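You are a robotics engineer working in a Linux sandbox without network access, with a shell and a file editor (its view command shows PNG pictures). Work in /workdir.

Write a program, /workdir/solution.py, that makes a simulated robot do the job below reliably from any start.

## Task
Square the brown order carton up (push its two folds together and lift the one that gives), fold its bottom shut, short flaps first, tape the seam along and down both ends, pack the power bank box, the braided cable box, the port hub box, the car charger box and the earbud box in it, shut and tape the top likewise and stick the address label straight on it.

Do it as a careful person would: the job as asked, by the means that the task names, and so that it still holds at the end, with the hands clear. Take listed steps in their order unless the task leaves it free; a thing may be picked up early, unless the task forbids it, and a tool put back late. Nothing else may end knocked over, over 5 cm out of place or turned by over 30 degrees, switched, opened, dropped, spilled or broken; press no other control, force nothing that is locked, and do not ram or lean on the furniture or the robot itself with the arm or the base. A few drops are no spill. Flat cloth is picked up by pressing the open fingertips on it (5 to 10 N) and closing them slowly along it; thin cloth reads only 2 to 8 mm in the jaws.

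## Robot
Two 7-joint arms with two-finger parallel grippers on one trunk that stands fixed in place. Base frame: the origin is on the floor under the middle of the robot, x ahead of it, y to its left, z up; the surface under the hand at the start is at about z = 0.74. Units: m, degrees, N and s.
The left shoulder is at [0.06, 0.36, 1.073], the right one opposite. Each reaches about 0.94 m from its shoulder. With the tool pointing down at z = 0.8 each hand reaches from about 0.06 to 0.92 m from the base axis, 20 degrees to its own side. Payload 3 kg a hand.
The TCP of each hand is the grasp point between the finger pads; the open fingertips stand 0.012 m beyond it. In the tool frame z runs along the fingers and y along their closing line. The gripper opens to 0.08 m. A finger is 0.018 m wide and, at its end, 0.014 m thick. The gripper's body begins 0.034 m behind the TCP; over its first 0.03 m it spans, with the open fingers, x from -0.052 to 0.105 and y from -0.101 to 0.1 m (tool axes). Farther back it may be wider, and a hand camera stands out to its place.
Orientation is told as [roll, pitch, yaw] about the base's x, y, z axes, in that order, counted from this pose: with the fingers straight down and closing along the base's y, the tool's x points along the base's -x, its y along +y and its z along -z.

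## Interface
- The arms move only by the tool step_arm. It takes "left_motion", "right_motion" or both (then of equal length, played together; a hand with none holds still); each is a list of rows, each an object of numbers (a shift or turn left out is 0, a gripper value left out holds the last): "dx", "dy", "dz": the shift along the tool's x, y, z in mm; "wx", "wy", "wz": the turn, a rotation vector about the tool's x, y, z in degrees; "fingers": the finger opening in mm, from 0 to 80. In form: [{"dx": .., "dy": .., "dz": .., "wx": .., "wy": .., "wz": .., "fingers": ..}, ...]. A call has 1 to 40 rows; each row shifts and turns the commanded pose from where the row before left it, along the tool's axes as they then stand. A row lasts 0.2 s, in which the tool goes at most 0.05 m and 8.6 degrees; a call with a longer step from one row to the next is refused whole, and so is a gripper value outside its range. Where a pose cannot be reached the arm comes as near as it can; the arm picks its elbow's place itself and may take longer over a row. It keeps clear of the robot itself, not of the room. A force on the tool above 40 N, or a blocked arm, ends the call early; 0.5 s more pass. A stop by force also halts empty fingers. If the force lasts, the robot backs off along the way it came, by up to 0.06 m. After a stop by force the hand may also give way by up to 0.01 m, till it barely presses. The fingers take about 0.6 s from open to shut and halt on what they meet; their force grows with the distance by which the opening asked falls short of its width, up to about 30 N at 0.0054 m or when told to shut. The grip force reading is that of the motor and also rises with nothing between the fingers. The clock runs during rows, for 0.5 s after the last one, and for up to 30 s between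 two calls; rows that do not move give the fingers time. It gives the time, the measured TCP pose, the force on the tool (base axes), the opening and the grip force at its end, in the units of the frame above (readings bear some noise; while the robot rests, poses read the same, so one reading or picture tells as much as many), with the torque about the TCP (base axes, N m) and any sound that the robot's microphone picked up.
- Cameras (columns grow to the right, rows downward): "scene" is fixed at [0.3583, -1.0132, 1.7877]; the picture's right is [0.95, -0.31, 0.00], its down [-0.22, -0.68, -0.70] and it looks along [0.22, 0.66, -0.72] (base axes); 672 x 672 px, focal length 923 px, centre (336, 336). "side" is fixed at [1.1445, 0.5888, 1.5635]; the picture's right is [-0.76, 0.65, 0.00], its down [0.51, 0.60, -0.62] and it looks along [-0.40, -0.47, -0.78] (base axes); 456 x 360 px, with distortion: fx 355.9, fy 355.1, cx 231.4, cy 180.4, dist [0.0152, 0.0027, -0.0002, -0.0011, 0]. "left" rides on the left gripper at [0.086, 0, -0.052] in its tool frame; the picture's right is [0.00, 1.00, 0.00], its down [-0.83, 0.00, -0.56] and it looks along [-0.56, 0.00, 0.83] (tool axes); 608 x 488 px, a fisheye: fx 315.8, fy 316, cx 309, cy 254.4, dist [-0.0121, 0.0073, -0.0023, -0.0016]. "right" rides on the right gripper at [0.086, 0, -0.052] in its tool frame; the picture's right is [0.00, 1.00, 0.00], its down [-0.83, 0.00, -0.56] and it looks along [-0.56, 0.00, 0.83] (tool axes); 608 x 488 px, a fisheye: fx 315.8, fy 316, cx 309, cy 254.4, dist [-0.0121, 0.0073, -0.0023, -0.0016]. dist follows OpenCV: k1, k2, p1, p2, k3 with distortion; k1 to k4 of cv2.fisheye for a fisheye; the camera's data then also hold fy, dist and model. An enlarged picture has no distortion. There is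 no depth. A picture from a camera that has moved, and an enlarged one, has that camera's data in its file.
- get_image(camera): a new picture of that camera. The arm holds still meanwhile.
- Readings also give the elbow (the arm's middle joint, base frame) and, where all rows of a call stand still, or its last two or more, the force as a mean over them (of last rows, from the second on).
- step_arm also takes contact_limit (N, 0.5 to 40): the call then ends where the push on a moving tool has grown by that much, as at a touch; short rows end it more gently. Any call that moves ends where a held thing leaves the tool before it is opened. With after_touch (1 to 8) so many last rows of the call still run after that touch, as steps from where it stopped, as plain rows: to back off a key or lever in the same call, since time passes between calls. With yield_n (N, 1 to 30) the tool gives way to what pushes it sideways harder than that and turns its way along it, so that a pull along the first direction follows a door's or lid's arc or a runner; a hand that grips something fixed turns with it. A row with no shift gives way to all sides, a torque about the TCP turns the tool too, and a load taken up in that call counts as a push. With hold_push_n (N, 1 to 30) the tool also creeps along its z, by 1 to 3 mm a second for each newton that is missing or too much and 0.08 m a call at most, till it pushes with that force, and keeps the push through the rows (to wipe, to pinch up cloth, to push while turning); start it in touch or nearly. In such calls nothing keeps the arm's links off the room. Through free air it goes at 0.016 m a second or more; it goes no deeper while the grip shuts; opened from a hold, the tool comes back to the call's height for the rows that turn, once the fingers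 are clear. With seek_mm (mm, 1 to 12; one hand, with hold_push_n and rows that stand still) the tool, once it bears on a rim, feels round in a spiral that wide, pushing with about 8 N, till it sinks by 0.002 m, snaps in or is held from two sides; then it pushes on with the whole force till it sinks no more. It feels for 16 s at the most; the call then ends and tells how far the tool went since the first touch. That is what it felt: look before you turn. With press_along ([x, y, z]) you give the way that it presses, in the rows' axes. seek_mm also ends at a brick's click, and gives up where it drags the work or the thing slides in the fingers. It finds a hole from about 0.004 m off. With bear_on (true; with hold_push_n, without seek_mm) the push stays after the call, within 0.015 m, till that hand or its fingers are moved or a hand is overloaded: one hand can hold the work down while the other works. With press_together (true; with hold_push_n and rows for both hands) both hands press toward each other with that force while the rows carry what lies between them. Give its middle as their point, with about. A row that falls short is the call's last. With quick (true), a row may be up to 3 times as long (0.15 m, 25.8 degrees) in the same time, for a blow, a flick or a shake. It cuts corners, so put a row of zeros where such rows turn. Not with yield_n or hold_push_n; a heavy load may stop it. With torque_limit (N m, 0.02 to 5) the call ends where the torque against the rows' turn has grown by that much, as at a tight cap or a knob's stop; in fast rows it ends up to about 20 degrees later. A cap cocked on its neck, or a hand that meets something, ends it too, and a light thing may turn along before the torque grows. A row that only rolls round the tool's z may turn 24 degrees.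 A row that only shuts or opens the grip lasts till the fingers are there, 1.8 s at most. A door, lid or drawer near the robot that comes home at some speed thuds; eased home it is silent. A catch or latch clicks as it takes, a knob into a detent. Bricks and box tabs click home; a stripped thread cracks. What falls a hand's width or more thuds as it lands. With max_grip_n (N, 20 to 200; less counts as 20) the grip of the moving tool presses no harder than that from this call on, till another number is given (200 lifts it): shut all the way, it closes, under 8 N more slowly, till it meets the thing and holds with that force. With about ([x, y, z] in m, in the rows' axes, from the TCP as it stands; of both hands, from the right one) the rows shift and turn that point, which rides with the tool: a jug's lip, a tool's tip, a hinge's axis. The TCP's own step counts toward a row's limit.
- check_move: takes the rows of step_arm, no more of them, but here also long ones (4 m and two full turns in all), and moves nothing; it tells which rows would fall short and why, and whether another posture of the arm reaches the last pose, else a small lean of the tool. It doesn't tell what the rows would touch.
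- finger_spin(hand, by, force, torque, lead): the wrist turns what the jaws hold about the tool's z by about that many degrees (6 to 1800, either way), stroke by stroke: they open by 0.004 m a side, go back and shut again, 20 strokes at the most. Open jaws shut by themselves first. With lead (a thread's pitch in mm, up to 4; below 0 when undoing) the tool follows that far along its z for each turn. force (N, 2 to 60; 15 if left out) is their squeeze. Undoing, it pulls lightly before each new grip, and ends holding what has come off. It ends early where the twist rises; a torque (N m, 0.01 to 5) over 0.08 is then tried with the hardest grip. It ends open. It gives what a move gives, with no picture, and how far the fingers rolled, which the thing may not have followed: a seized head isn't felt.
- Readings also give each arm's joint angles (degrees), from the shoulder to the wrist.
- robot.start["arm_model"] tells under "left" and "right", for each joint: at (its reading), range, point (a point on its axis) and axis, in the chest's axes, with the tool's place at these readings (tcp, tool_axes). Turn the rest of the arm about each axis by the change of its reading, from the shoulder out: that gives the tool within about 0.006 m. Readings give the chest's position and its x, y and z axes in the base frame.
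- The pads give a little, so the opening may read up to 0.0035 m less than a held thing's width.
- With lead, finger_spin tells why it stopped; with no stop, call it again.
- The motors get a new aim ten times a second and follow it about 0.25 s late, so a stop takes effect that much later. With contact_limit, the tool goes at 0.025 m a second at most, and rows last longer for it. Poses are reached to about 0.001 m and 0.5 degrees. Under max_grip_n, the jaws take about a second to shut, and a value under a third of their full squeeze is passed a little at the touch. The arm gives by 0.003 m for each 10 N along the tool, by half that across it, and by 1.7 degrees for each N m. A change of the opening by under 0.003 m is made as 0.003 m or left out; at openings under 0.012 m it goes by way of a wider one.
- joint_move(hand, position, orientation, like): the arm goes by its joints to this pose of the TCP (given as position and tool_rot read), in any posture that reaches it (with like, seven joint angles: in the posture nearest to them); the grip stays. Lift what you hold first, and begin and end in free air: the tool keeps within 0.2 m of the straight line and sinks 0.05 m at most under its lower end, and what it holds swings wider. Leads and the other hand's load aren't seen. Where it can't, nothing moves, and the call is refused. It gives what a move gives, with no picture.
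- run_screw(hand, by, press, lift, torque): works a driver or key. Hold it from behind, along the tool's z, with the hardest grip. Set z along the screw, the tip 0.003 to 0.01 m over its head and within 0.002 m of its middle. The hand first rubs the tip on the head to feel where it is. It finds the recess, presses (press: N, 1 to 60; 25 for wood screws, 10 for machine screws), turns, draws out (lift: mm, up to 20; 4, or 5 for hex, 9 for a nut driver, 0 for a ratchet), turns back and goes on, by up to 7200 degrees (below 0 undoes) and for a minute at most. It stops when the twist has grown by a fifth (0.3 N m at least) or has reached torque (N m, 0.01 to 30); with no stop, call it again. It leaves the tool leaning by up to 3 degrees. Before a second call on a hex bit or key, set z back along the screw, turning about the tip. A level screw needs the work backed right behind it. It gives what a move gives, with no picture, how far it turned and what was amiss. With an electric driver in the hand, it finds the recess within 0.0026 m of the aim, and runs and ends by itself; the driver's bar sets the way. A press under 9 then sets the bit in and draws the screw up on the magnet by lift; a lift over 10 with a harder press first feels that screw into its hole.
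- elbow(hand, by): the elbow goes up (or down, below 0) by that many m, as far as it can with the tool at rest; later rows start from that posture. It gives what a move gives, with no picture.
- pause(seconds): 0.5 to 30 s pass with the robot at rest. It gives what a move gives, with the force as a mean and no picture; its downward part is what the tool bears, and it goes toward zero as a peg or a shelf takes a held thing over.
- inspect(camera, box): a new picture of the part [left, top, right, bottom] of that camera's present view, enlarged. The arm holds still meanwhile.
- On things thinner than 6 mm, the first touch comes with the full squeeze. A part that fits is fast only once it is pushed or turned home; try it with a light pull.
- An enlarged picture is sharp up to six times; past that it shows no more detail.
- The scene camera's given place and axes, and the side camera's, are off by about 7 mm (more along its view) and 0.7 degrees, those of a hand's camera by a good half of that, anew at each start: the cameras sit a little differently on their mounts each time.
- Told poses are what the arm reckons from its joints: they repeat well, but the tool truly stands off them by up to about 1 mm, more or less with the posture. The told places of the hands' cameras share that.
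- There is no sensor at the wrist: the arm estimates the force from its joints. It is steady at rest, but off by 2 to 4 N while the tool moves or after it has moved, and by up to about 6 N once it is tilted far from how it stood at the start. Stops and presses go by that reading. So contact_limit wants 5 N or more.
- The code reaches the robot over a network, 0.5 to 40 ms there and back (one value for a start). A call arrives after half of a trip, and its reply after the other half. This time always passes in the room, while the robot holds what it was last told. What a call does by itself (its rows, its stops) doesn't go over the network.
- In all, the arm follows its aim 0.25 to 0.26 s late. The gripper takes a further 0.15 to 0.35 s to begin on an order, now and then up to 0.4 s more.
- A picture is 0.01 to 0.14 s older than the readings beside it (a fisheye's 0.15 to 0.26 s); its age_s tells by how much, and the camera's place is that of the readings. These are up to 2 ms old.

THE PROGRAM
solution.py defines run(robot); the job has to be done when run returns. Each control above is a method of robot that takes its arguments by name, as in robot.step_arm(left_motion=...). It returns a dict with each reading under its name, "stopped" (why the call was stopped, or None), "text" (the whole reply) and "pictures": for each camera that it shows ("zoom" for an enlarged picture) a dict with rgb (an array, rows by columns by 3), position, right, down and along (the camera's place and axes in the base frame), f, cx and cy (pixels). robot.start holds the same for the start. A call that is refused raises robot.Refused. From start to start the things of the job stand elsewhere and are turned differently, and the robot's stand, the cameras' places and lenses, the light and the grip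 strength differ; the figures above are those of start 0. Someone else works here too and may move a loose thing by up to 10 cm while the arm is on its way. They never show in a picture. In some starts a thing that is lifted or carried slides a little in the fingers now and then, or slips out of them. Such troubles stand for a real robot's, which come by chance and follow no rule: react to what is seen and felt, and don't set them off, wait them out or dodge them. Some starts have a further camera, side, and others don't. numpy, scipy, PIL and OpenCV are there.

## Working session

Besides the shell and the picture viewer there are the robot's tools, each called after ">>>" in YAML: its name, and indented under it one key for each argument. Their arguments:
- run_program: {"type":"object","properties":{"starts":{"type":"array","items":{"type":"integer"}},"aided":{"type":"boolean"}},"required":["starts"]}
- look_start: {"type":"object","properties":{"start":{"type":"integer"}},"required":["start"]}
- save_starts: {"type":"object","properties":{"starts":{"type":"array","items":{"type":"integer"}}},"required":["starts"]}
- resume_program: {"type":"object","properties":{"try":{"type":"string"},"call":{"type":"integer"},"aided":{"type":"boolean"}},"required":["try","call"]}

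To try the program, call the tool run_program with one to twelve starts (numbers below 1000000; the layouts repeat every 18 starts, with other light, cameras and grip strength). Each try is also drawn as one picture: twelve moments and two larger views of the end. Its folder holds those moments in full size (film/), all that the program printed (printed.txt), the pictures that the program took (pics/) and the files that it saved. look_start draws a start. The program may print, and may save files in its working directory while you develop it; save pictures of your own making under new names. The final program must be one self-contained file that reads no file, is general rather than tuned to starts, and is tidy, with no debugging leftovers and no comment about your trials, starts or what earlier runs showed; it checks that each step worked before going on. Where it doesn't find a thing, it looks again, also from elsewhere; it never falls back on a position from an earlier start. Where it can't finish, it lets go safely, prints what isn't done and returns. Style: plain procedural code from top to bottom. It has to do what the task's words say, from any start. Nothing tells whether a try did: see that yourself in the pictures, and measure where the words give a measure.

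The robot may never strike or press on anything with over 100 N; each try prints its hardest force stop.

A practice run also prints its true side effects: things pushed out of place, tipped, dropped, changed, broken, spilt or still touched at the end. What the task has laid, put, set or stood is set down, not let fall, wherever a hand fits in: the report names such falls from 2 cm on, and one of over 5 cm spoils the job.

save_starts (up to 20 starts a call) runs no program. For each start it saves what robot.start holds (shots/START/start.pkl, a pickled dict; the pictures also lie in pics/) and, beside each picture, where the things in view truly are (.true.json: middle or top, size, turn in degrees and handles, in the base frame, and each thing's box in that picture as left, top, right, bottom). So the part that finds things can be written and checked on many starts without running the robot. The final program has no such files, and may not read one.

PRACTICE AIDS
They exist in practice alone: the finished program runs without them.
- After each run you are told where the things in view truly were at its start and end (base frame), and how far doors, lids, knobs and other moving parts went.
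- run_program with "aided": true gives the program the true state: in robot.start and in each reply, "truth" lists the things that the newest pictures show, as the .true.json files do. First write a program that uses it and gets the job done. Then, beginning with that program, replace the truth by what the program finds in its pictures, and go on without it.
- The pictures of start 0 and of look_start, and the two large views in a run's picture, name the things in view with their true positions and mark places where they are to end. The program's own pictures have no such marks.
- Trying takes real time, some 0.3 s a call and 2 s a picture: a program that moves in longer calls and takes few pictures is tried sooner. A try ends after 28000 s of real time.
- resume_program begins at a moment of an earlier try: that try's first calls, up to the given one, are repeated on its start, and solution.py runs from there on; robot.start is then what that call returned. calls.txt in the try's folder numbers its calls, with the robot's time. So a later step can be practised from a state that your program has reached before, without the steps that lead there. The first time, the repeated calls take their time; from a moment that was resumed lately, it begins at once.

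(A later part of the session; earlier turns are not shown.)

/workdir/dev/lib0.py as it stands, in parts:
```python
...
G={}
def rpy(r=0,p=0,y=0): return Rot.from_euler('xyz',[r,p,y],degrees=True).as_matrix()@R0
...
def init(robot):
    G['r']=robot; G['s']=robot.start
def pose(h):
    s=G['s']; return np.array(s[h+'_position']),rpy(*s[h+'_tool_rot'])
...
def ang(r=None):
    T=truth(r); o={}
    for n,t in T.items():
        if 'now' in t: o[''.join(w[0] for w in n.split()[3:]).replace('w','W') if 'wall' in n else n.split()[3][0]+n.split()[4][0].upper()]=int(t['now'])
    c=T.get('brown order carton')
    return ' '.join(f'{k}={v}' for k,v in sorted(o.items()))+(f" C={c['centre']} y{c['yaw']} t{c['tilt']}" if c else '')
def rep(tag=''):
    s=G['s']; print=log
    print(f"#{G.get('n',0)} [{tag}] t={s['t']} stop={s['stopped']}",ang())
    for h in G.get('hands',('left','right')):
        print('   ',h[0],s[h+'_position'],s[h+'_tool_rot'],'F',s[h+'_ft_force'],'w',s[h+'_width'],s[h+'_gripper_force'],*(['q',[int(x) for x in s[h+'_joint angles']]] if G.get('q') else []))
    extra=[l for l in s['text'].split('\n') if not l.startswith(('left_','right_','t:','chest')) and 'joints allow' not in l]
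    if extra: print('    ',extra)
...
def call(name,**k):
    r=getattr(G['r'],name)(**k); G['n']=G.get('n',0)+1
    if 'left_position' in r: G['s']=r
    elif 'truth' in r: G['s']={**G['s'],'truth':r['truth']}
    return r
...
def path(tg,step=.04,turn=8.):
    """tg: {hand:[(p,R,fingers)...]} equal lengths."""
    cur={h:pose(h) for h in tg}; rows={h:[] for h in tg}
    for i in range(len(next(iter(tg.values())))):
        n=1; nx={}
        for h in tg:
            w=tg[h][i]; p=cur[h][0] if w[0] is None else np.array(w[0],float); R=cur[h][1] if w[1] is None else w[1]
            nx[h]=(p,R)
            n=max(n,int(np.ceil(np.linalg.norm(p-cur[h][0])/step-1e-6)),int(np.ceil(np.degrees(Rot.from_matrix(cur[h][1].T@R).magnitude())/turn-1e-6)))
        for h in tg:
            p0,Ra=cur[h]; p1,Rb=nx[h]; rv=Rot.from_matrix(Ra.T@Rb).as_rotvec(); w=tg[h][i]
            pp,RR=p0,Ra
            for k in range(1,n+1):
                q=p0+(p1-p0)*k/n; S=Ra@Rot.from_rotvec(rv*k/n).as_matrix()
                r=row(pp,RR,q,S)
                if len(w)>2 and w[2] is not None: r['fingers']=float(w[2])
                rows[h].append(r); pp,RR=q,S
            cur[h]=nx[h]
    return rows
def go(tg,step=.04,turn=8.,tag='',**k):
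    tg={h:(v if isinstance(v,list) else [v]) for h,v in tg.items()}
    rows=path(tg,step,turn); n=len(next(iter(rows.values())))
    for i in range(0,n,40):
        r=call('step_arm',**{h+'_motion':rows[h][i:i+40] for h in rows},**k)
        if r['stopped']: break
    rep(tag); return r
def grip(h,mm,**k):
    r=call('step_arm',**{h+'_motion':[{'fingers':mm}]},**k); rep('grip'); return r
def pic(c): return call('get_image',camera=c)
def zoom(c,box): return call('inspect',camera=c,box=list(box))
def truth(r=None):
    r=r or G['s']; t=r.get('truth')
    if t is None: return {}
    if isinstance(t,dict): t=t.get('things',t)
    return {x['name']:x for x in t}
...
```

```bash
cd /workdir; cat $(ls -d runs/* | tail -1)/log.txt
```

```text
#1 [a] t=3.2 stop=None bB=0 bT=0 bW=178 lB=0 lT=0 lW=2 rB=0 C=[0.73, 0.09, 0.742] y-90.0 t0
    l [0.7299, 0.24, 0.8494] [-0.1, 0.0, -90.0] F [0.5, 1.2, 0.2] w 0.0601 0.0
    r [0.7302, -0.2404, 0.8499] [0.3, -0.1, 89.8] F [-0.1, -2.5, 2.3] w 0.0601 0.0
#2 [down] t=4.8 stop=None bB=0 bT=0 bW=178 fB=0 lB=0 lT=0 lW=2 rB=0 C=[0.73, 0.09, 0.742] y-90.0 t0
    l [0.7296, 0.2382, 0.7548] [0.0, 0.0, -89.9] F [0.0, 1.1, 0.7] w 0.0601 0.0
    r [0.7304, -0.2381, 0.7547] [-0.2, 0.3, 90.1] F [0.1, 0.2, 1.3] w 0.0601 0.0
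#7 [near] t=6.2 stop=None bB=0 bW=178 fB=0 fT=0 lB=0 lT=0 lW=2 rT=0 rW=2 C=[0.73, 0.09, 0.742] y-90.0 t0
    l [0.7306, 0.2306, 0.7549] [0.0, 0.0, -89.9] F [-0.8, 0.9, 0.1] w 0.0601 0.1
    r [0.7294, -0.2322, 0.755] [-0.1, -0.2, 90.0] F [-1.9, -1.4, 0.3] w 0.0601 0.0
#8 [a3] t=7.1 stop=None bB=0 bT=0 bW=178 fT=0 lB=0 lT=0 lW=2 rT=0 rW=2 C=[0.73, 0.09, 0.742] y-90.0 t0
    l [0.7304, 0.2307, 0.7549] [0.0, 0.0, -89.9] F [-0.5, 1.1, 0.3] w 0.0601 0.1
    r [0.7302, -0.2298, 0.7581] [0.0, -0.2, 90.1] F [-2.9, -0.3, 1.8] w 0.0601 0.0
#9 [a5] t=8.0 stop=None bB=0 bT=0 bW=178 fT=0 lB=0 lT=0 lW=2 rT=0 rW=2 C=[0.73, 0.09, 0.742] y-90.0 t0
    l [0.7305, 0.2307, 0.7549] [0.0, 0.0, -89.9] F [-0.5, 1.1, 0.2] w 0.0601 0.0
    r [0.7296, -0.2289, 0.7642] [-0.2, 0.3, 90.1] F [-1.9, -1.8, 1.8] w 0.0601 0.1
#10 [a8] t=9.1 stop=None bB=0 bT=0 bW=178 fT=0 lB=0 lT=0 lW=2 rT=0 rW=2 C=[0.73, 0.09, 0.742] y-90.0 t0
    l [0.7305, 0.2306, 0.7549] [0.0, 0.0, -89.9] F [-0.5, 1.1, 0.2] w 0.0601 0.0
    r [0.7303, -0.2282, 0.7743] [0.4, 0.0, 90.0] F [-0.4, -0.7, 1.0] w 0.0601 0.0
#11 [a12] t=10.4 stop=None bB=0 bT=0 bW=178 fT=0 lB=0 lT=0 lW=2 rT=0 rW=2 C=[0.73, 0.09, 0.742] y-90.0 t0
    l [0.7305, 0.2306, 0.7548] [0.0, 0.0, -89.9] F [-0.4, 1.2, 0.2] w 0.0601 0.0
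    r [0.7302, -0.2262, 0.7865] [-0.1, -0.2, 90.0] F [-1.0, -0.6, 0.4] w 0.0601 0.1
#12 [a18] t=11.9 stop=None bB=0 bT=0 bW=178 fT=0 lB=0 lT=0 lW=2 rT=0 rW=2 C=[0.73, 0.09, 0.742] y-90.0 t0
    l [0.7304, 0.2307, 0.7548] [0.0, 0.0, -89.9] F [-0.4, 1.1, 0.1] w 0.0601 0.1
    r [0.7304, -0.2212, 0.8048] [-0.1, -0.2, 90.0] F [-0.5, 0.4, -0.1] w 0.0601 0.0
#13 [a25] t=13.6 stop=None bB=0 bW=178 fB=0 fT=0 lB=0 lT=0 lW=2 rT=0 rW=2 C=[0.73, 0.09, 0.742] y-90.0 t0
    l [0.7305, 0.2307, 0.7548] [0.0, 0.0, -89.9] F [-0.4, 1.1, 0.1] w 0.0601 0.0
    r [0.7295, -0.2134, 0.8244] [-0.3, 0.3, 90.1] F [0.0, 0.6, 0.0] w 0.0601 0.1
#14 [a35] t=15.7 stop=None bT=0 bW=178 fB=0 fT=0 lB=0 lT=0 lW=2 rT=0 rW=2 C=[0.73, 0.09, 0.742] y-90.0 t0
    l [0.7304, 0.2307, 0.7549] [0.0, 0.0, -89.9] F [-0.5, 1.1, 0.2] w 0.0601 0.0
    r [0.7303, -0.1974, 0.8514] [0.4, 0.0, 90.0] F [-0.7, -0.2, 1.2] w 0.0601 0.0
#15 [a45] t=17.9 stop=None bT=0 bW=178 fB=0 fT=0 lB=0 lT=0 lW=2 rT=0 rW=2 C=[0.73, 0.09, 0.742] y-90.0 t0
    l [0.7305, 0.2307, 0.7548] [0.0, 0.0, -89.9] F [-0.5, 1.1, 0.1] w 0.0601 0.0
    r [0.7302, -0.1769, 0.8772] [-0.1, -0.2, 90.0] F [-0.7, 0.3, 1.1] w 0.0601 0.0
#20 [rel] t=21.1 stop=None bW=178 fB=0 fT=0 lB=0 lT=0 lW=2 rT=0 rW=2 C=[0.73, 0.09, 0.742] y-90.0 t0
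    l [0.7305, 0.2307, 0.7548] [0.0, 0.0, -89.9] F [-0.2, 1.2, 0.2] w 0.0601 0.0
    r [0.7298, -0.2367, 0.8755] [0.1, 0.4, 90.0] F [-2.3, -0.9, 1.8] w 0.0601 0.0
#21 [] t=23.6 stop=None bW=178 fB=0 fT=0 lB=0 lT=0 lW=2 rT=0 rW=2 C=[0.73, 0.09, 0.742] y-90.0 t0
    l [0.7305, 0.2306, 0.7548] [0.0, 0.0, -89.9] F [-0.3, 1.2, 0.3] w 0.0601 0.1
    r [0.7299, -0.2369, 0.8755] [0.1, 0.5, 90.0] F [-2.2, -1.0, 1.7] w 0.0601 0.1
#23 [] t=44.1 stop=None bW=178 fB=0 fT=0 lB=0 lT=0 lW=2 rT=0 rW=2 C=[0.73, 0.09, 0.742] y-90.0 t0
    l [0.7305, 0.2306, 0.7548] [0.0, 0.0, -89.9] F [-0.4, 1.1, 0.3] w 0.0601 0.0
    r [0.7299, -0.2369, 0.8755] [0.1, 0.5, 90.0] F [-2.2, -1.1, 1.7] w 0.0601 0.1
```

```bash
cd /workdir; cat > dev/e1.py <<'E'
def run(robot):
    init(robot)
    RL,RR=rpy(0,0,-90),rpy(0,0,90)
    go({'left':[([.73,.24,.85],RL,60),([.73,.238,.77],RL),([.73,.23,.755],RL)],'right':[([.73,-.24,.85],RR,60),([.73,-.238,.77],RR),([.73,-.236,.755],RR)]},tag='a')
    pic('scene')
    go({'right':([.73,-.21,.755],RR)},step=.002,tag='near',contact_limit=8)
    G['hands']=['right']
    y0=pose('right')[0][1]
    def C(a): return [.73,y0+.18-.18*np.cos(np.radians(a)),.755+.18*(np.sin(np.radians(a))-np.sin(np.radians(2)))]
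    for a in (5,12,25,35,45):
        go({'right':(C(a),RR)},step=.004,tag=f'a{a}')
    pic('left');pic('right');pic('side');pic('scene')
    p=np.array(C(45))
    go({'right':(p+[0,-.06,0.0],RR)},step=.005,tag='rel')
    call('pause',seconds=2); rep()
    pic('scene')
    call('pause',seconds=20); rep()
E
cat dev/lib0.py dev/e1.py > solution.py
```

```text
(no output)
```

>>> run_program:
  starts: [11]
  aided: true

```text
start 11: the program ran to its end; ended at 42 s after 16 calls; force stops 0; side effects: none; picture: runs/006_start11/film.png
truly, at the start (base frame, m): brown order carton middle [0.73, 0.09, 0.742], turned -90.0 degrees; power bank box middle [0.825, 0.285, 0.758], turned 1.0 degrees; brown order carton inside top [0.685, 0.09, 0.833], turned -90.0 degrees; braided cable box middle [0.83, 0.372, 0.753], turned -1.0 degrees; port hub box middle [0.81, -0.28, 0.754], turned 1.0 degrees; car charger box middle [0.68, 0.372, 0.758], turned -2.0 degrees; earbud box middle [0.685, 0.285, 0.759], turned 2.0 degrees; address label middle [0.815, -0.405, 0.815], turned -90.0 degrees; brown order carton left bottom flap middle [0.638, 0.13, 0.749], turned to 0.0 degrees (shut 90.0, open 0.0); brown order carton back bottom flap middle [0.634, -0.09, 0.752], turned to 0.0 degrees (shut 90.0, open 0.0); brown order carton right bottom flap middle [0.638, -0.13, 0.745], turned to -0.0 degrees (shut 90.0, open 0.0); brown order carton front bottom flap middle [0.634, 0.09, 0.742], turned to 0.0 degrees (shut 90.0, open 0.0); brown order carton back wall middle [0.73, -0.09, 0.752], turned to 178.0 degrees (shut 90.0, open 0.0); brown order carton left wall middle [0.73, 0.13, 0.749], turned to 2.0 degrees (shut 90.0, open 0.0); brown order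 carton back top flap middle [0.826, -0.09, 0.752], turned to 0.0 degrees (shut 90.0, open 0.0); red tape gun middle [0.646, -0.416, 0.769], turned 92.0 degrees
truly, at the end (base frame, m): brown order carton middle [0.73, 0.094, 0.742], turned -90.0 degrees; power bank box middle [0.825, 0.285, 0.758], turned 1.0 degrees; brown order carton inside top [0.685, 0.094, 0.833], turned -90.0 degrees; braided cable box middle [0.83, 0.372, 0.753], turned -1.0 degrees; port hub box middle [0.81, -0.28, 0.754], turned 1.0 degrees; car charger box middle [0.68, 0.372, 0.758], turned -2.0 degrees; earbud box middle [0.685, 0.285, 0.759], turned 2.0 degrees; address label middle [0.815, -0.405, 0.815], turned -90.0 degrees; brown order carton left wall middle [0.73, 0.134, 0.749], turned to 2.0 degrees (shut 90.0, open 0.0); brown order carton left bottom flap middle [0.638, 0.134, 0.749], turned to 0.0 degrees (shut 90.0, open 0.0); brown order carton left top flap middle [0.822, 0.134, 0.749], turned to 0.0 degrees (shut 90.0, open 0.0); brown order carton right wall middle [0.73, -0.126, 0.745], turned to 2.0 degrees (shut 90.0, open 0.0); brown order carton front bottom flap middle [0.634, 0.094, 0.742], turned to 0.0 degrees (shut 90.0, open 0.0); brown order carton front top flap middle [0.826, 0.094, 0.742], turned to 0.0 degrees (shut 90.0, open 0.0); brown order carton back wall middle [0.73, -0.086, 0.752], turned to 178.0 degrees (shut 90.0, open 0.0); brown order carton right top flap middle [0.823, -0.126, 0.745], turned to -0.0 degrees (shut 90.0, open 0.0)
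truly, parts that move: brown order carton left bottom flap turns from 90 (shut) to 0 (open) degrees: 0 at the start, 0 to 0 on the way, 0 at the end; brown order carton back bottom flap turns from 90 (shut) to 0 (open) degrees: 0 at the start, 0 to 0 on the way, 0 at the end; brown order carton right bottom flap turns from 90 (shut) to 0 (open) degrees: -0 at the start, -0 to -0 on the way, -0 at the end; brown order carton front bottom flap turns from 90 (shut) to 0 (open) degrees: 0 at the start, 0 to 0 on the way, 0 at the end; brown order carton back wall turns from 90 (shut) to 0 (open) degrees: 178 at the start, 178 to 178 on the way, 178 at the end; brown order carton left wall turns from 90 (shut) to 0 (open) degrees: 2 at the start, 2 to 2 on the way, 2 at the end; brown order carton back top flap turns from 90 (shut) to 0 (open) degrees: 0 at the start, 0 to 0 on the way, 0 at the end; brown order carton left top flap turns from 90 (shut) to 0 (open) degrees: 0 at the start, 0 to 0 on the way, 0 at the end
```

```bash
cd /workdir; cat $(ls -d runs/* | tail -1)/log.txt
```

```text
#1 [a] t=3.8 stop=None bB=0 bW=178 fB=0 fT=0 lB=0 lT=0 lW=2 rB=0 C=[0.73, 0.09, 0.742] y-90.0 t0
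    l [0.7295, 0.2302, 0.7539] [-0.1, 0.0, -89.9] F [0.0, 0.9, 0.6] w 0.0601 0.0
    r [0.7298, -0.236, 0.7545] [0.1, -0.2, 90.0] F [-2.1, -0.8, 0.2] w 0.0601 0.0
#3 [near] t=6.3 stop=stopped in row 10 (right hand): the force on the tool changed by as much as was asked; the commanded pose now lies on the row's line, as far along as the tool got bB=0 bT=0 bW=178 fB=0 fT=0 lB=0 lT=0 lW=2 rB=0
    l [0.7296, 0.2332, 0.7544] [-0.1, 0.2, -90.0] F [-0.4, 1.1, 0.4] w 0.0601 0.0
    r [0.73, -0.2246, 0.7547] [0.2, 0.0, 90.0] F [-1.2, -1.1, 0.4] w 0.0601 0.0
     ["stopped in row 10 (right hand): the force on the tool changed by as much as was asked; the commanded pose now lies on the row's line, as far along as the tool got"]
#4 [a5] t=7.4 stop=None bB=0 bT=0 bW=178 fB=0 fT=0 lB=0 lT=0 lW=2 rB=0
    r [0.7293, -0.2242, 0.7637] [-0.4, -0.1, 90.0] F [-1.4, -1.1, 1.1] w 0.0601 0.1
#5 [a12] t=9.1 stop=None bB=0 bT=0 bW=178 fB=0 fT=0 lB=0 lT=0 lW=2 rB=0
    r [0.7303, -0.2202, 0.7869] [0.0, 0.0, 90.0] F [0.0, -0.7, 0.4] w 0.0601 0.1
#6 [a25] t=11.6 stop=None bB=0 bT=0 bW=178 fB=0 fT=0 lB=0 lT=0 lW=2 rB=0
    r [0.7302, -0.2082, 0.8244] [0.1, 0.0, 90.0] F [-0.4, 0.0, 0.3] w 0.0601 0.1
#7 [a35] t=13.7 stop=None bB=0 bT=0 bW=178 fB=0 fT=0 lB=0 lT=0 lW=2 rB=0
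    r [0.7306, -0.1915, 0.8515] [0.1, 0.0, 90.0] F [-0.7, 0.3, 0.6] w 0.0601 0.1
#8 [a45] t=15.8 stop=None bB=0 bT=0 bW=178 fB=0 fT=0 lB=0 lT=0 lW=2 rB=0
    r [0.7293, -0.172, 0.8765] [0.0, 0.0, 90.0] F [-0.3, -0.3, 0.7] w 0.0601 0.0
#13 [rel] t=18.8 stop=None bW=178 fB=0 fT=0 lB=0 lT=0 lW=2 rT=0 rW=2 C=[0.73, 0.094, 0.742] y-90.0 t0
    r [0.7314, -0.2325, 0.8766] [0.0, 0.0, 89.9] F [0.0, 1.0, 0.5] w 0.0601 0.0
#14 [] t=21.3 stop=None bW=178 fB=0 fT=0 lB=0 lT=0 lW=2 rT=0 rW=2 C=[0.73, 0.094, 0.742] y-90.0 t0
    r [0.7313, -0.2322, 0.8764] [0.0, 0.0, 90.0] F [-0.1, 1.0, 0.4] w 0.0601 0.1
#16 [] t=41.8 stop=None bW=178 fB=0 fT=0 lB=0 lT=0 lW=2 rT=0 rW=2 C=[0.73, 0.094, 0.742] y-90.0 t0
    r [0.7313, -0.2322, 0.8764] [0.0, 0.0, 90.0] F [-0.1, 1.0, 0.4] w 0.0601 0.1
```

```bash
cd /workdir; python3 - <<'E'
s=open('dev/lib0.py').read()
s=s.replace("    G['r']=robot; G['s']=robot.start\n","    G['r']=robot; G['s']=robot.start; G['cmd']={h:pose(h) for h in('left','right')}\n")
s=s.replace("cur={h:pose(h) for h in tg}; rows","cur={h:G['cmd'][h] for h in tg}; rows")
s=s.replace("    return rows\n","    return rows,cur\n")
s=s.replace("rows=path(tg,step,turn); n=","rows,end=path(tg,step,turn); n=")
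s=s.replace("        if r['stopped']: break\n    rep(tag)","        if r['stopped']: break\n    for h in tg: G['cmd'][h]=pose(h) if (r['stopped'] or 'out of reach' in r['text'] or 'hold_push_n' in k or 'yield_n' in k) else end[h]\n    if r['stopped']:\n        for h in('left','right'): G['cmd'][h]=pose(h)\n    rep(tag)")
s=s.replace("and 'joints allow' not in l]","and 'joints allow' not in l and not l.startswith('stopped in')]")
s=s.replace("stop={s['stopped']}\",ang())","stop={str(s['stopped'])[:90]}\",ang())")
open('dev/lib0.py','w').write(s)
E
cat > dev/e1.py <<'E'
def run(robot):
    init(robot)
    RL,RR=rpy(0,0,-90),rpy(0,0,90)
    go({'left':[([.73,.24,.85],RL,60),([.73,.238,.77],RL),([.73,.23,.755],RL)],'right':[([.73,-.24,.85],RR,60),([.73,-.238,.77],RR),([.73,-.236,.755],RR)]},tag='a')
    pic('scene')
    y0=-.224
    go({'right':([.73,y0,.755],RR)},step=.004,tag='near')
    def C(a): return [.73,y0+.18-.18*np.cos(np.radians(a)),.755+.18*(np.sin(np.radians(a))-np.sin(np.radians(2)))]
    for a in (3,5,12,25,35,45):
        go({'right':(C(a),RR)},step=.004,tag=f'a{a}')
    pic('left');pic('right');pic('side');pic('scene')
    G['hands']=['right']
    p=np.array(C(45))
    go({'right':(p+[0,-.06,0.0],RR)},step=.005,tag='rel')
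    call('pause',seconds=2); rep()
    pic('scene')
    call('pause',seconds=20); rep()
E
cat dev/lib0.py dev/e1.py > solution.py
```

```text
(no output)
```

>>> run_program:
  starts: [11]
  aided: true

```text
start 11: the program ran to its end; ended at 41 s after 17 calls; force stops 0; side effects: none; picture: runs/007_start11/film.png
truly, at the start (base frame, m): brown order carton middle [0.73, 0.09, 0.742], turned -90.0 degrees; power bank box middle [0.825, 0.285, 0.758], turned 1.0 degrees; brown order carton inside top [0.685, 0.09, 0.833], turned -90.0 degrees; braided cable box middle [0.83, 0.372, 0.753], turned -1.0 degrees; port hub box middle [0.81, -0.28, 0.754], turned 1.0 degrees; car charger box middle [0.68, 0.372, 0.758], turned -2.0 degrees; earbud box middle [0.685, 0.285, 0.759], turned 2.0 degrees; address label middle [0.815, -0.405, 0.815], turned -90.0 degrees; brown order carton left bottom flap middle [0.638, 0.13, 0.749], turned to 0.0 degrees (shut 90.0, open 0.0); brown order carton back bottom flap middle [0.634, -0.09, 0.752], turned to 0.0 degrees (shut 90.0, open 0.0); brown order carton right bottom flap middle [0.638, -0.13, 0.745], turned to -0.0 degrees (shut 90.0, open 0.0); brown order carton front bottom flap middle [0.634, 0.09, 0.742], turned to 0.0 degrees (shut 90.0, open 0.0); brown order carton back wall middle [0.73, -0.09, 0.752], turned to 178.0 degrees (shut 90.0, open 0.0); brown order carton left wall middle [0.73, 0.13, 0.749], turned to 2.0 degrees (shut 90.0, open 0.0); brown order carton back top flap middle [0.826, -0.09, 0.752], turned to 0.0 degrees (shut 90.0, open 0.0); red tape gun middle [0.646, -0.416, 0.769], turned 92.0 degrees
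truly, at the end (base frame, m): brown order carton middle [0.73, 0.09, 0.742], turned -90.0 degrees; power bank box middle [0.825, 0.287, 0.758], turned 0.0 degrees; brown order carton inside top [0.686, 0.09, 0.834], turned -90.0 degrees; braided cable box middle [0.83, 0.372, 0.753], turned -1.0 degrees; port hub box middle [0.81, -0.28, 0.754], turned 1.0 degrees; car charger box middle [0.68, 0.372, 0.758], turned -2.0 degrees; earbud box middle [0.685, 0.286, 0.759], turned 2.0 degrees; address label middle [0.815, -0.405, 0.815], turned -90.0 degrees; brown order carton left wall middle [0.73, 0.13, 0.749], turned to 2.0 degrees (shut 90.0, open 0.0); brown order carton left bottom flap middle [0.638, 0.13, 0.749], turned to 0.3 degrees (shut 90.0, open 0.0); brown order carton left top flap middle [0.822, 0.13, 0.749], turned to 0.3 degrees (shut 90.0, open 0.0); brown order carton right wall middle [0.73, -0.13, 0.745], turned to 2.0 degrees (shut 90.0, open 0.0); brown order carton front bottom flap middle [0.634, 0.09, 0.742], turned to -0.0 degrees (shut 90.0, open 0.0); brown order carton front top flap middle [0.826, 0.09, 0.742], turned to -0.0 degrees (shut 90.0, open 0.0); brown order carton back wall middle [0.73, -0.09, 0.752], turned to 178.0 degrees (shut 90.0, open 0.0); brown order carton right bottom flap middle [0.638, -0.13, 0.745], turned to -0.1 degrees (shut 90.0, open 0.0)
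truly, parts that move: brown order carton left bottom flap turns from 90 (shut) to 0 (open) degrees: 0 at the start, 0 to 0.3 on the way, 0.3 at the end; brown order carton back bottom flap turns from 90 (shut) to 0 (open) degrees: 0 at the start, 0 to 0 on the way, 0 at the end; brown order carton right bottom flap turns from 90 (shut) to 0 (open) degrees: -0 at the start, -0.1 to -0 on the way, -0.1 at the end; brown order carton front bottom flap turns from 90 (shut) to 0 (open) degrees: 0 at the start, 0 to 0 on the way, -0 at the end; brown order carton back wall turns from 90 (shut) to 0 (open) degrees: 178 at the start, 177.9 to 178 on the way, 178 at the end; brown order carton left wall turns from 90 (shut) to 0 (open) degrees: 2 at the start, 2 to 2.1 on the way, 2 at the end; brown order carton back top flap turns from 90 (shut) to 0 (open) degrees: 0 at the start, 0 to 0 on the way, 0 at the end; brown order carton left top flap turns from 90 (shut) to 0 (open) degrees: 0 at the start, 0 to 0.3 on the way, 0.3 at the end
```

```bash
cd /workdir; cat $(ls -d runs/* | tail -1)/log.txt
```

```text
#1 [a] t=3.8 stop=None bB=0 bW=178 fB=0 fT=0 lB=0 lT=0 lW=2 rB=0 C=[0.73, 0.09, 0.742] y-90.0 t0
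    l [0.7295, 0.2302, 0.7539] [-0.1, 0.0, -89.9] F [0.0, 0.9, 0.6] w 0.0601 0.0
    r [0.7298, -0.236, 0.7545] [0.1, -0.2, 90.0] F [-2.1, -0.8, 0.2] w 0.0601 0.0
#3 [near] t=4.9 stop=None bB=0 bT=0 bW=178 fB=0 fT=0 lB=0 lT=0 lW=2 rB=0
    l [0.7296, 0.2316, 0.7544] [-0.1, 0.1, -89.9] F [0.1, 3.0, 0.7] w 0.0601 0.0
    r [0.7296, -0.2259, 0.7546] [0.1, -0.1, 89.9] F [0.1, -3.9, 1.1] w 0.0601 0.0
#4 [a3] t=5.6 stop=None bB=0 bT=0 bW=178 fB=0 fT=0 lB=0 lT=0 lW=2 rB=0
    l [0.7296, 0.232, 0.7544] [-0.1, 0.1, -89.9] F [0.3, 3.8, 0.1] w 0.0601 0.1
    r [0.7303, -0.2254, 0.7573] [0.1, 0.0, 90.0] F [-0.9, -4.3, -0.2] w 0.0601 0.2
#5 [a5] t=6.5 stop=None bB=0 bT=0 bW=178 fB=0 fT=0 lB=0 lT=0 lW=2 rB=0
    l [0.7296, 0.2321, 0.7543] [-0.1, 0.1, -90.0] F [0.1, 4.1, 0.8] w 0.0601 0.1
    r [0.7294, -0.2252, 0.7633] [0.1, 0.1, 89.9] F [-0.4, -4.6, -0.9] w 0.0601 0.0
#6 [a12] t=8.2 stop=None bB=0 bT=0 bW=178 fB=0 fT=0 lB=0 lT=0 lW=2 rB=0
    l [0.7296, 0.2329, 0.7542] [-0.1, 0.2, -89.9] F [0.0, 5.1, 0.7] w 0.0601 0.3
    r [0.7302, -0.2235, 0.7852] [0.1, 0.2, 90.0] F [-1.4, -6.4, 0.8] w 0.0601 0.0
#7 [a25] t=10.9 stop=None bB=0 bT=0 bW=178 fB=0 fT=0 lB=0 lT=0 lW=2 rB=0
    l [0.7299, 0.2363, 0.7541] [0.0, 0.4, -89.8] F [0.4, 11.6, 0.4] w 0.0601 0.1
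    r [0.7312, -0.2148, 0.8243] [0.1, 0.4, 90.0] F [-0.6, -12.1, 1.9] w 0.0601 0.0
#8 [a35] t=13.0 stop=None bB=0 bT=0 bW=177 fB=0 fT=0 lB=0 lT=0 lW=2 rB=0
    l [0.7303, 0.2415, 0.7542] [0.0, 0.6, -89.7] F [-0.2, 21.5, 0.6] w 0.0601 0.1
    r [0.732, -0.2037, 0.853] [0.1, 0.6, 90.0] F [-0.3, -23.3, 5.5] w 0.0601 0.1
#9 [a45] t=15.1 stop=None bB=0 bT=0 bW=177 fB=0 fT=0 lB=0 lT=0 lW=2 rB=0
    l [0.7307, 0.2471, 0.754] [0.0, 1.0, -89.6] F [0.4, 30.9, 0.5] w 0.0601 0.3
    r [0.7336, -0.1908, 0.8798] [0.2, 1.0, 90.2] F [-1.6, -35.3, 9.8] w 0.0601 0.1
#14 [rel] t=18.1 stop=None bW=178 fB=0 fT=0 lB=0 lT=0 lW=2 rB=0 rW=2 C=[0.73, 0.09, 0.742] y-90.0 t0
    r [0.7305, -0.2315, 0.876] [0.1, -0.1, 90.0] F [-1.0, 0.2, 1.0] w 0.0601 0.0
#15 [] t=20.6 stop=None bW=178 fB=0 fT=0 lB=0 lT=0 lW=2 rB=0 rW=2 C=[0.73, 0.09, 0.742] y-90.0 t0
    r [0.7304, -0.2312, 0.8758] [0.1, 0.0, 90.0] F [-1.0, 0.2, 0.9] w 0.0601 0.1
#17 [] t=41.1 stop=None bW=178 fB=0 fT=0 lB=0 lT=0 lW=2 rB=0 rW=2 C=[0.73, 0.09, 0.742] y-90.0 t0
    r [0.7304, -0.2312, 0.8758] [0.1, 0.0, 90.0] F [-1.0, 0.1, 0.9] w 0.0601 0.1
```

```bash
cd /workdir; sed -i "s/=int(t\['now'\])/=t['now']/" dev/lib0.py; cat > dev/e1.py <<'E'
def run(robot):
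    init(robot)
    RL,RR=rpy(0,0,-90),rpy(0,0,90)
    go({'left':[([.73,.24,.85],RL,60),([.73,.238,.77],RL)],'right':[([.73,-.24,.85],RR,60),([.73,-.238,.77],RR)]},tag='a')
    pic('scene')
    zoom('left',[209,230,409,430])
    for zl,zr in ((.7525,.7525),(.7525,.757),(.755,.757),(.754,.760)):
        go({'left':([.73,.233,zl],RL),'right':([.73,-.233,zr],RR)},step=.01,tag=f'==== {zl} {zr}')
        for d in (.006,.012,.017):
            go({'left':([.73,.229-d,zl],RL),'right':([.73,-.229+d,zr],RR)},step=.003,tag=f'd{d}')
        go({'right':([.73,-.229+d,zr+.008],RR)},step=.002,tag=f'lift')
        go({'left':([.73,.236,zl+.003],RL),'right':([.73,-.236,zr+.003],RR)},step=.01,tag='rel')
        if truth()['brown order carton back wall']['now']<175: break
E
cat dev/lib0.py dev/e1.py > solution.py
```

```text
(no output)
```

>>> run_program:
  starts: [11]
  aided: true

```text
start 11: the program ran to its end; ended at 29 s after 27 calls; force stops 0; side effects: none; picture: runs/008_start11/film.png
truly, at the start (base frame, m): brown order carton middle [0.73, 0.09, 0.742], turned -90.0 degrees; power bank box middle [0.825, 0.285, 0.758], turned 1.0 degrees; brown order carton inside top [0.685, 0.09, 0.833], turned -90.0 degrees; braided cable box middle [0.83, 0.372, 0.753], turned -1.0 degrees; port hub box middle [0.81, -0.28, 0.754], turned 1.0 degrees; car charger box middle [0.68, 0.372, 0.758], turned -2.0 degrees; earbud box middle [0.685, 0.285, 0.759], turned 2.0 degrees; address label middle [0.815, -0.405, 0.815], turned -90.0 degrees; brown order carton left bottom flap middle [0.638, 0.13, 0.749], turned to 0.0 degrees (shut 90.0, open 0.0); brown order carton back bottom flap middle [0.634, -0.09, 0.752], turned to 0.0 degrees (shut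 90.0, open 0.0); brown order carton right bottom flap middle [0.638, -0.13, 0.745], turned to -0.0 degrees (shut 90.0, open 0.0); brown order carton front bottom flap middle [0.634, 0.09, 0.742], turned to 0.0 degrees (shut 90.0, open 0.0); brown order carton back wall middle [0.73, -0.09, 0.752], turned to 178.0 degrees (shut 90.0, open 0.0); brown order carton left wall middle [0.73, 0.13, 0.749], turned to 2.0 degrees (shut 90.0, open 0.0); brown order carton back top flap middle [0.826, -0.09, 0.752], turned to 0.0 degrees (shut 90.0, open 0.0); red tape gun middle [0.646, -0.416, 0.769], turned 92.0 degrees
truly, at the end (base frame, m): brown order carton middle [0.727, 0.09, 0.742], turned -90.0 degrees; power bank box middle [0.825, 0.285, 0.758], turned 1.0 degrees; brown order carton inside top [0.683, 0.09, 0.833], turned -90.0 degrees; braided cable box middle [0.83, 0.372, 0.753], turned -1.0 degrees; port hub box middle [0.81, -0.28, 0.754], turned 1.0 degrees; car charger box middle [0.68, 0.372, 0.758], turned -2.0 degrees; earbud box middle [0.685, 0.285, 0.759], turned 2.0 degrees; address label middle [0.815, -0.405, 0.815], turned -90.0 degrees; brown order carton right wall middle [0.727, -0.13, 0.745], turned to 2.0 degrees (shut 90.0, open 0.0); brown order carton left wall middle [0.727, 0.13, 0.749], turned to 2.0 degrees (shut 90.0, open 0.0); brown order carton left top flap middle [0.82, 0.13, 0.749], turned to 0.0 degrees (shut 90.0, open 0.0); brown order carton right top flap middle [0.82, -0.13, 0.745], turned to -0.0 degrees (shut 90.0, open 0.0); brown order carton right bottom flap middle [0.635, -0.13, 0.745], turned to -0.0 degrees (shut 90.0, open 0.0); brown order carton left bottom flap middle [0.635, 0.13, 0.749], turned to 0.0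 degrees (shut 90.0, open 0.0); brown order carton back wall middle [0.727, -0.09, 0.752], turned to 178.0 degrees (shut 90.0, open 0.0); brown order carton back top flap middle [0.824, -0.09, 0.752], turned to 0.1 degrees (shut 90.0, open 0.0)
truly, parts that move: brown order carton left bottom flap turns from 90 (shut) to 0 (open) degrees: 0 at the start, 0 to 0 on the way, 0 at the end; brown order carton back bottom flap turns from 90 (shut) to 0 (open) degrees: 0 at the start, 0 to 0 on the way, 0 at the end; brown order carton right bottom flap turns from 90 (shut) to 0 (open) degrees: -0 at the start, -0 to -0 on the way, -0 at the end; brown order carton front bottom flap turns from 90 (shut) to 0 (open) degrees: 0 at the start, 0 to 0 on the way, 0 at the end; brown order carton back wall turns from 90 (shut) to 0 (open) degrees: 178 at the start, 175.5 to 178 on the way, 178 at the end; brown order carton left wall turns from 90 (shut) to 0 (open) degrees: 2 at the start, 2 to 4.5 on the way, 2 at the end; brown order carton back top flap turns from 90 (shut) to 0 (open) degrees: 0 at the start, 0 to 0.1 on the way, 0.1 at the end; brown order carton left top flap turns from 90 (shut) to 0 (open) degrees: 0 at the start, 0 to 0 on the way, 0 at the end
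```

```bash
cd /workdir; cat $(ls -d runs/* | tail -1)/log.txt | sed 's/ w 0.*//; s/[bflr][BT]=[-0-9.]* //g'
```

```text
#1 [a] t=3.7 stop=None bW=178.0 lW=2.0 C=[0.73, 0.09, 0.742] y-90.0 t0
    l [0.7303, 0.2375, 0.7693] [-0.1, 0.2, -89.9] F [0.7, 1.3, -0.1]
    r [0.7296, -0.2382, 0.77] [-0.1, 0.0, 90.0] F [-2.3, -0.7, 0.1]
#4 [==== 0.7525 0.7525] t=4.7 stop=None bW=178.0 lW=2.0 C=[0.73, 0.09, 0.742] y-90.0 t0
    l [0.7296, 0.2333, 0.7522] [0.0, 0.2, -89.8] F [-0.8, 1.9, 2.3]
    r [0.7301, -0.2327, 0.7526] [-0.1, 0.0, 89.9] F [-0.3, 0.3, -0.3]
#5 [d0.006] t=6.0 stop=None bW=178.0 lW=2.0 C=[0.73, 0.09, 0.742] y-90.0 t0
    l [0.7301, 0.2285, 0.7524] [-0.1, 0.5, -89.9] F [-0.4, 11.9, 2.5]
    r [0.7303, -0.229, 0.7521] [0.0, 0.3, 90.0] F [-2.2, -10.9, 2.5]
#6 [d0.012] t=6.9 stop=None bW=178.0 lW=2.0 C=[0.731, 0.09, 0.742] y-90.0 t0
    l [0.7306, 0.2286, 0.7523] [0.0, 0.6, -89.9] F [-0.6, 20.6, 2.9]
    r [0.7305, -0.2287, 0.7522] [0.0, 0.5, 89.9] F [-2.5, -20.0, 3.0]
#7 [d0.017] t=7.8 stop=None bW=178.0 lW=2.0 C=[0.731, 0.09, 0.742] y-90.0 t0
    l [0.7308, 0.2285, 0.7523] [0.0, 1.0, -89.9] F [-2.2, 29.6, 3.6]
    r [0.7311, -0.2286, 0.7522] [0.0, 0.6, 89.9] F [-2.3, -28.6, 3.5]
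#8 [lift] t=9.1 stop=None bW=175.5 lW=4.5 C=[0.731, 0.09, 0.742] y-90.0 t0
    l [0.731, 0.2285, 0.7523] [0.0, 0.9, -89.9] F [-1.7, 29.6, 4.0]
    r [0.7315, -0.2282, 0.7601] [0.0, 0.7, 89.9] F [-0.6, -28.8, 2.3]
#9 [rel] t=10.2 stop=None bW=178.0 lW=2.0 C=[0.729, 0.09, 0.742] y-90.0 t0
    l [0.7296, 0.2354, 0.7556] [0.1, 0.0, -89.9] F [-0.3, 1.5, 0.0]
    r [0.7293, -0.2356, 0.7551] [-0.1, 0.0, 90.0] F [-1.4, -1.2, 0.7]
#10 [==== 0.7525 0.757] t=10.9 stop=None bW=178.0 lW=2.0 C=[0.729, 0.09, 0.742] y-90.0 t0
    l [0.7299, 0.2336, 0.7521] [0.0, 0.0, -89.9] F [1.3, 2.9, 0.6]
    r [0.7296, -0.2336, 0.7563] [-0.1, 0.0, 89.9] F [-0.7, 0.6, 0.9]
#11 [d0.006] t=12.2 stop=None bW=178.0 lW=2.0 C=[0.73, 0.09, 0.742] y-90.0 t0
    l [0.7299, 0.2286, 0.7521] [0.0, 0.3, -89.8] F [-0.4, 10.7, 0.9]
    r [0.7305, -0.2288, 0.7563] [0.0, 0.3, 90.0] F [-0.4, -8.2, 0.3]
#12 [d0.012] t=13.1 stop=None bW=178.0 lW=2.0 C=[0.73, 0.09, 0.742] y-90.0 t0
    l [0.7304, 0.2285, 0.7521] [0.0, 0.7, -89.8] F [-0.1, 21.5, 1.2]
    r [0.7307, -0.2287, 0.7563] [0.0, 0.6, 90.0] F [-0.2, -19.0, 0.9]
#13 [d0.017] t=14.0 stop=None bW=178.0 lW=2.0 C=[0.73, 0.09, 0.742] y-90.0 t0
    l [0.7308, 0.2284, 0.7524] [0.0, 0.9, -89.8] F [-2.0, 28.7, 2.2]
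    r [0.7309, -0.2286, 0.7563] [0.0, 0.8, 90.0] F [-0.9, -27.8, 1.7]
#14 [lift] t=15.3 stop=None bW=175.6 lW=4.4 C=[0.731, 0.09, 0.742] y-90.0 t0
    l [0.7312, 0.2286, 0.7524] [0.0, 0.9, -89.9] F [-0.7, 29.0, 2.2]
    r [0.731, -0.228, 0.7639] [0.0, 0.9, 89.9] F [-0.9, -28.5, 0.4]
#15 [rel] t=16.4 stop=None bW=178.0 lW=2.0 C=[0.729, 0.09, 0.742] y-90.0 t0
    l [0.7296, 0.235, 0.7551] [0.1, 0.0, -89.9] F [0.7, 1.6, -1.1]
    r [0.7302, -0.2358, 0.7591] [-0.1, 0.0, 90.0] F [-1.0, -0.3, 1.6]
#16 [==== 0.755 0.757] t=17.1 stop=None bW=178.0 lW=2.0 C=[0.729, 0.09, 0.742] y-90.0 t0
    l [0.7296, 0.2331, 0.754] [0.0, 0.0, -89.9] F [0.2, 2.0, 0.2]
    r [0.7296, -0.233, 0.7562] [-0.1, 0.0, 89.9] F [-1.7, -1.6, 0.8]
#17 [d0.006] t=18.4 stop=None bW=178.0 lW=2.0 C=[0.729, 0.09, 0.742] y-90.0 t0
    l [0.7303, 0.2287, 0.7543] [0.0, 0.3, -89.8] F [0.4, 10.6, 0.0]
    r [0.7302, -0.2286, 0.7566] [0.0, 0.3, 90.0] F [-0.4, -9.7, 1.4]
#18 [d0.012] t=19.4 stop=None bW=178.0 lW=2.0 C=[0.729, 0.09, 0.742] y-90.0 t0
    l [0.7308, 0.2286, 0.7544] [0.0, 0.8, -89.8] F [0.4, 21.6, 1.6]
    r [0.7307, -0.2282, 0.7568] [0.0, 0.6, 90.1] F [-0.5, -21.1, 2.4]
#19 [d0.017] t=20.2 stop=None bW=178.0 lW=2.0 C=[0.73, 0.09, 0.742] y-90.0 t0
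    l [0.7314, 0.2285, 0.7543] [0.0, 1.1, -89.8] F [1.0, 28.9, 1.9]
    r [0.7314, -0.2281, 0.7568] [0.0, 0.8, 90.1] F [-1.5, -29.7, 2.8]
#20 [lift] t=21.6 stop=None bW=175.8 lW=4.2 C=[0.73, 0.09, 0.742] y-90.0 t0
    l [0.7313, 0.2286, 0.7543] [0.0, 1.1, -89.8] F [1.0, 29.0, 1.5]
    r [0.731, -0.2281, 0.7638] [0.0, 0.9, 90.0] F [-1.4, -28.4, 2.5]
#21 [rel] t=22.7 stop=None bW=178.0 lW=2.0 C=[0.728, 0.09, 0.742] y-90.0 t0
    l [0.7297, 0.2358, 0.7573] [0.0, 0.0, -89.9] F [0.8, -0.1, -0.4]
    r [0.7295, -0.2356, 0.7595] [-0.1, 0.0, 90.0] F [-2.5, 0.3, 1.0]
#22 [==== 0.754 0.76] t=23.4 stop=None bW=178.0 lW=2.0 C=[0.728, 0.09, 0.742] y-90.0 t0
    l [0.7302, 0.2332, 0.7532] [0.0, 0.0, -89.9] F [1.6, 1.1, 0.3]
    r [0.7297, -0.2337, 0.7591] [-0.1, 0.0, 89.9] F [-2.3, -0.3, 1.2]
#23 [d0.006] t=24.7 stop=None bW=178.0 lW=2.0 C=[0.728, 0.09, 0.742] y-90.0 t0
    l [0.7302, 0.2287, 0.7534] [0.0, 0.3, -89.9] F [0.5, 9.8, 0.9]
    r [0.7303, -0.2287, 0.7593] [0.0, 0.3, 90.0] F [-0.9, -11.1, 0.1]
#24 [d0.012] t=25.6 stop=None bW=178.0 lW=2.0 C=[0.729, 0.09, 0.742] y-90.0 t0
    l [0.7309, 0.2283, 0.7532] [0.0, 0.7, -89.9] F [0.6, 20.1, 2.2]
    r [0.731, -0.2285, 0.7589] [0.0, 0.6, 90.0] F [-1.1, -19.9, 0.2]
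#25 [d0.017] t=26.5 stop=None bW=178.0 lW=2.0 C=[0.729, 0.09, 0.742] y-90.0 t0
    l [0.7313, 0.2282, 0.7532] [0.0, 1.0, -89.9] F [0.4, 28.1, 3.0]
    r [0.7314, -0.2285, 0.759] [0.1, 0.8, 90.0] F [-2.0, -29.1, 1.1]
#26 [lift] t=27.8 stop=None bW=175.8 lW=4.2 C=[0.729, 0.09, 0.742] y-90.0 t0
    l [0.7312, 0.2282, 0.7532] [0.0, 1.1, -89.9] F [0.2, 28.2, 3.3]
    r [0.7316, -0.228, 0.766] [0.0, 0.9, 90.0] F [-2.0, -27.4, 1.1]
#27 [rel] t=28.9 stop=None bW=178.0 lW=2.0 C=[0.727, 0.09, 0.742] y-90.0 t0
    l [0.7297, 0.2358, 0.7564] [0.1, 0.0, -89.9] F [0.9, 0.1, -1.2]
    r [0.7294, -0.2355, 0.7623] [-0.1, 0.0, 90.0] F [-1.7, -0.8, 1.1]
```

```bash
cd /workdir; cat > dev/e1.py <<'E'
def run(robot):
    init(robot)
    RL,RR=rpy(0,0,-90),rpy(0,0,90)
    go({'left':[([.73,.24,.85],RL,60),([.73,.238,.77],RL)],'right':[([.73,-.24,.85],RR,60),([.73,-.238,.77],RR)]},tag='a')
    pic('scene')
    zl=zr=.7535
    go({'left':([.73,.233,zl],RL),'right':([.73,-.233,zr],RR)},step=.01)
    def both(a,d,sh=0): 
        a=np.radians(a); return {'left':([.73,.229-d-sh,zl],RL),'right':([.73,-.229+d-sh+.18*(1-np.cos(a)),zr+.18*(np.sin(a)-np.sin(np.radians(2)))],RR)}
    for a,d in ((2,.017),(6,.017),(12,.012),(20,.007),(30,.005),(40,.004)):
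        go(both(a,d),step=.004,tag=f'a{a}')
    pic('scene');pic('right');pic('left')
    for a,d,sh in ((40,0,0),(30,0,0),(20,0,0),(10,0,0),(10,-.01,0)):
        go(both(a,d,sh),step=.004,tag=f'a{a}')
    pic('scene')
    call('pause',seconds=10); rep()
E
cat dev/lib0.py dev/e1.py > solution.py
```

```text
(no output)
```

>>> run_program:
  starts: [11]
  aided: true

```text
start 11: the program ran to its end; ended at 34 s after 19 calls; force stops 0; side effects: none; picture: runs/009_start11/film.png
truly, at the start (base frame, m): brown order carton middle [0.73, 0.09, 0.742], turned -90.0 degrees; power bank box middle [0.825, 0.285, 0.758], turned 1.0 degrees; brown order carton inside top [0.685, 0.09, 0.833], turned -90.0 degrees; braided cable box middle [0.83, 0.372, 0.753], turned -1.0 degrees; port hub box middle [0.81, -0.28, 0.754], turned 1.0 degrees; car charger box middle [0.68, 0.372, 0.758], turned -2.0 degrees; earbud box middle [0.685, 0.285, 0.759], turned 2.0 degrees; address label middle [0.815, -0.405, 0.815], turned -90.0 degrees; brown order carton left bottom flap middle [0.638, 0.13, 0.749], turned to 0.0 degrees (shut 90.0, open 0.0); brown order carton back bottom flap middle [0.634, -0.09, 0.752], turned to 0.0 degrees (shut 90.0, open 0.0); brown order carton right bottom flap middle [0.638, -0.13, 0.745], turned to -0.0 degrees (shut 90.0, open 0.0); brown order carton front bottom flap middle [0.634, 0.09, 0.742], turned to 0.0 degrees (shut 90.0, open 0.0); brown order carton back wall middle [0.73, -0.09, 0.752], turned to 178.0 degrees (shut 90.0, open 0.0); brown order carton left wall middle [0.73, 0.13, 0.749], turned to 2.0 degrees (shut 90.0, open 0.0); brown order carton back top flap middle [0.826, -0.09, 0.752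], turned to 0.0 degrees (shut 90.0, open 0.0); red tape gun middle [0.646, -0.416, 0.769], turned 92.0 degrees
truly, at the end (base frame, m): brown order carton middle [0.73, 0.09, 0.742], turned -90.0 degrees; power bank box middle [0.825, 0.285, 0.758], turned 1.0 degrees; brown order carton inside top [0.685, 0.091, 0.833], turned -90.0 degrees; braided cable box middle [0.83, 0.372, 0.753], turned -1.0 degrees; port hub box middle [0.81, -0.28, 0.754], turned 1.0 degrees; car charger box middle [0.68, 0.372, 0.758], turned -2.0 degrees; earbud box middle [0.685, 0.285, 0.759], turned 2.0 degrees; address label middle [0.815, -0.405, 0.815], turned -90.0 degrees; brown order carton left wall middle [0.73, 0.132, 0.758], turned to 7.8 degrees (shut 90.0, open 0.0); brown order carton right wall middle [0.73, -0.129, 0.754], turned to 7.8 degrees (shut 90.0, open 0.0); brown order carton left bottom flap middle [0.638, 0.132, 0.758], turned to 0.0 degrees (shut 90.0, open 0.0); brown order carton left top flap middle [0.823, 0.131, 0.758], turned to 0.0 degrees (shut 90.0, open 0.0); brown order carton right top flap middle [0.822, -0.129, 0.754], turned to -0.0 degrees (shut 90.0, open 0.0); brown order carton right bottom flap middle [0.637, -0.129, 0.754], turned to -0.0 degrees (shut 90.0, open 0.0); brown order carton back wall middle [0.73, -0.088, 0.77], turned to 172.2 degrees (shut 90.0, open 0.0); brown order carton back top flap middle [0.826, -0.088, 0.77], turned to 0.0 degrees (shut 90.0, open 0.0)
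truly, parts that move: brown order carton left bottom flap turns from 90 (shut) to 0 (open) degrees: 0 at the start, 0 to 0 on the way, 0 at the end; brown order carton back bottom flap turns from 90 (shut) to 0 (open) degrees: 0 at the start, 0 to 0 on the way, 0 at the end; brown order carton right bottom flap turns from 90 (shut) to 0 (open) degrees: -0 at the start, -0 to -0 on the way, -0 at the end; brown order carton front bottom flap turns from 90 (shut) to 0 (open) degrees: 0 at the start, 0 to 0 on the way, 0 at the end; brown order carton back wall turns from 90 (shut) to 0 (open) degrees: 178 at the start, 139.5 to 178 on the way, 172.2 at the end; brown order carton left wall turns from 90 (shut) to 0 (open) degrees: 2 at the start, 2 to 40.5 on the way, 7.8 at the end; brown order carton back top flap turns from 90 (shut) to 0 (open) degrees: 0 at the start, 0 to 0 on the way, 0 at the end; brown order carton left top flap turns from 90 (shut) to 0 (open) degrees: 0 at the start, 0 to 0 on the way, 0 at the end
```

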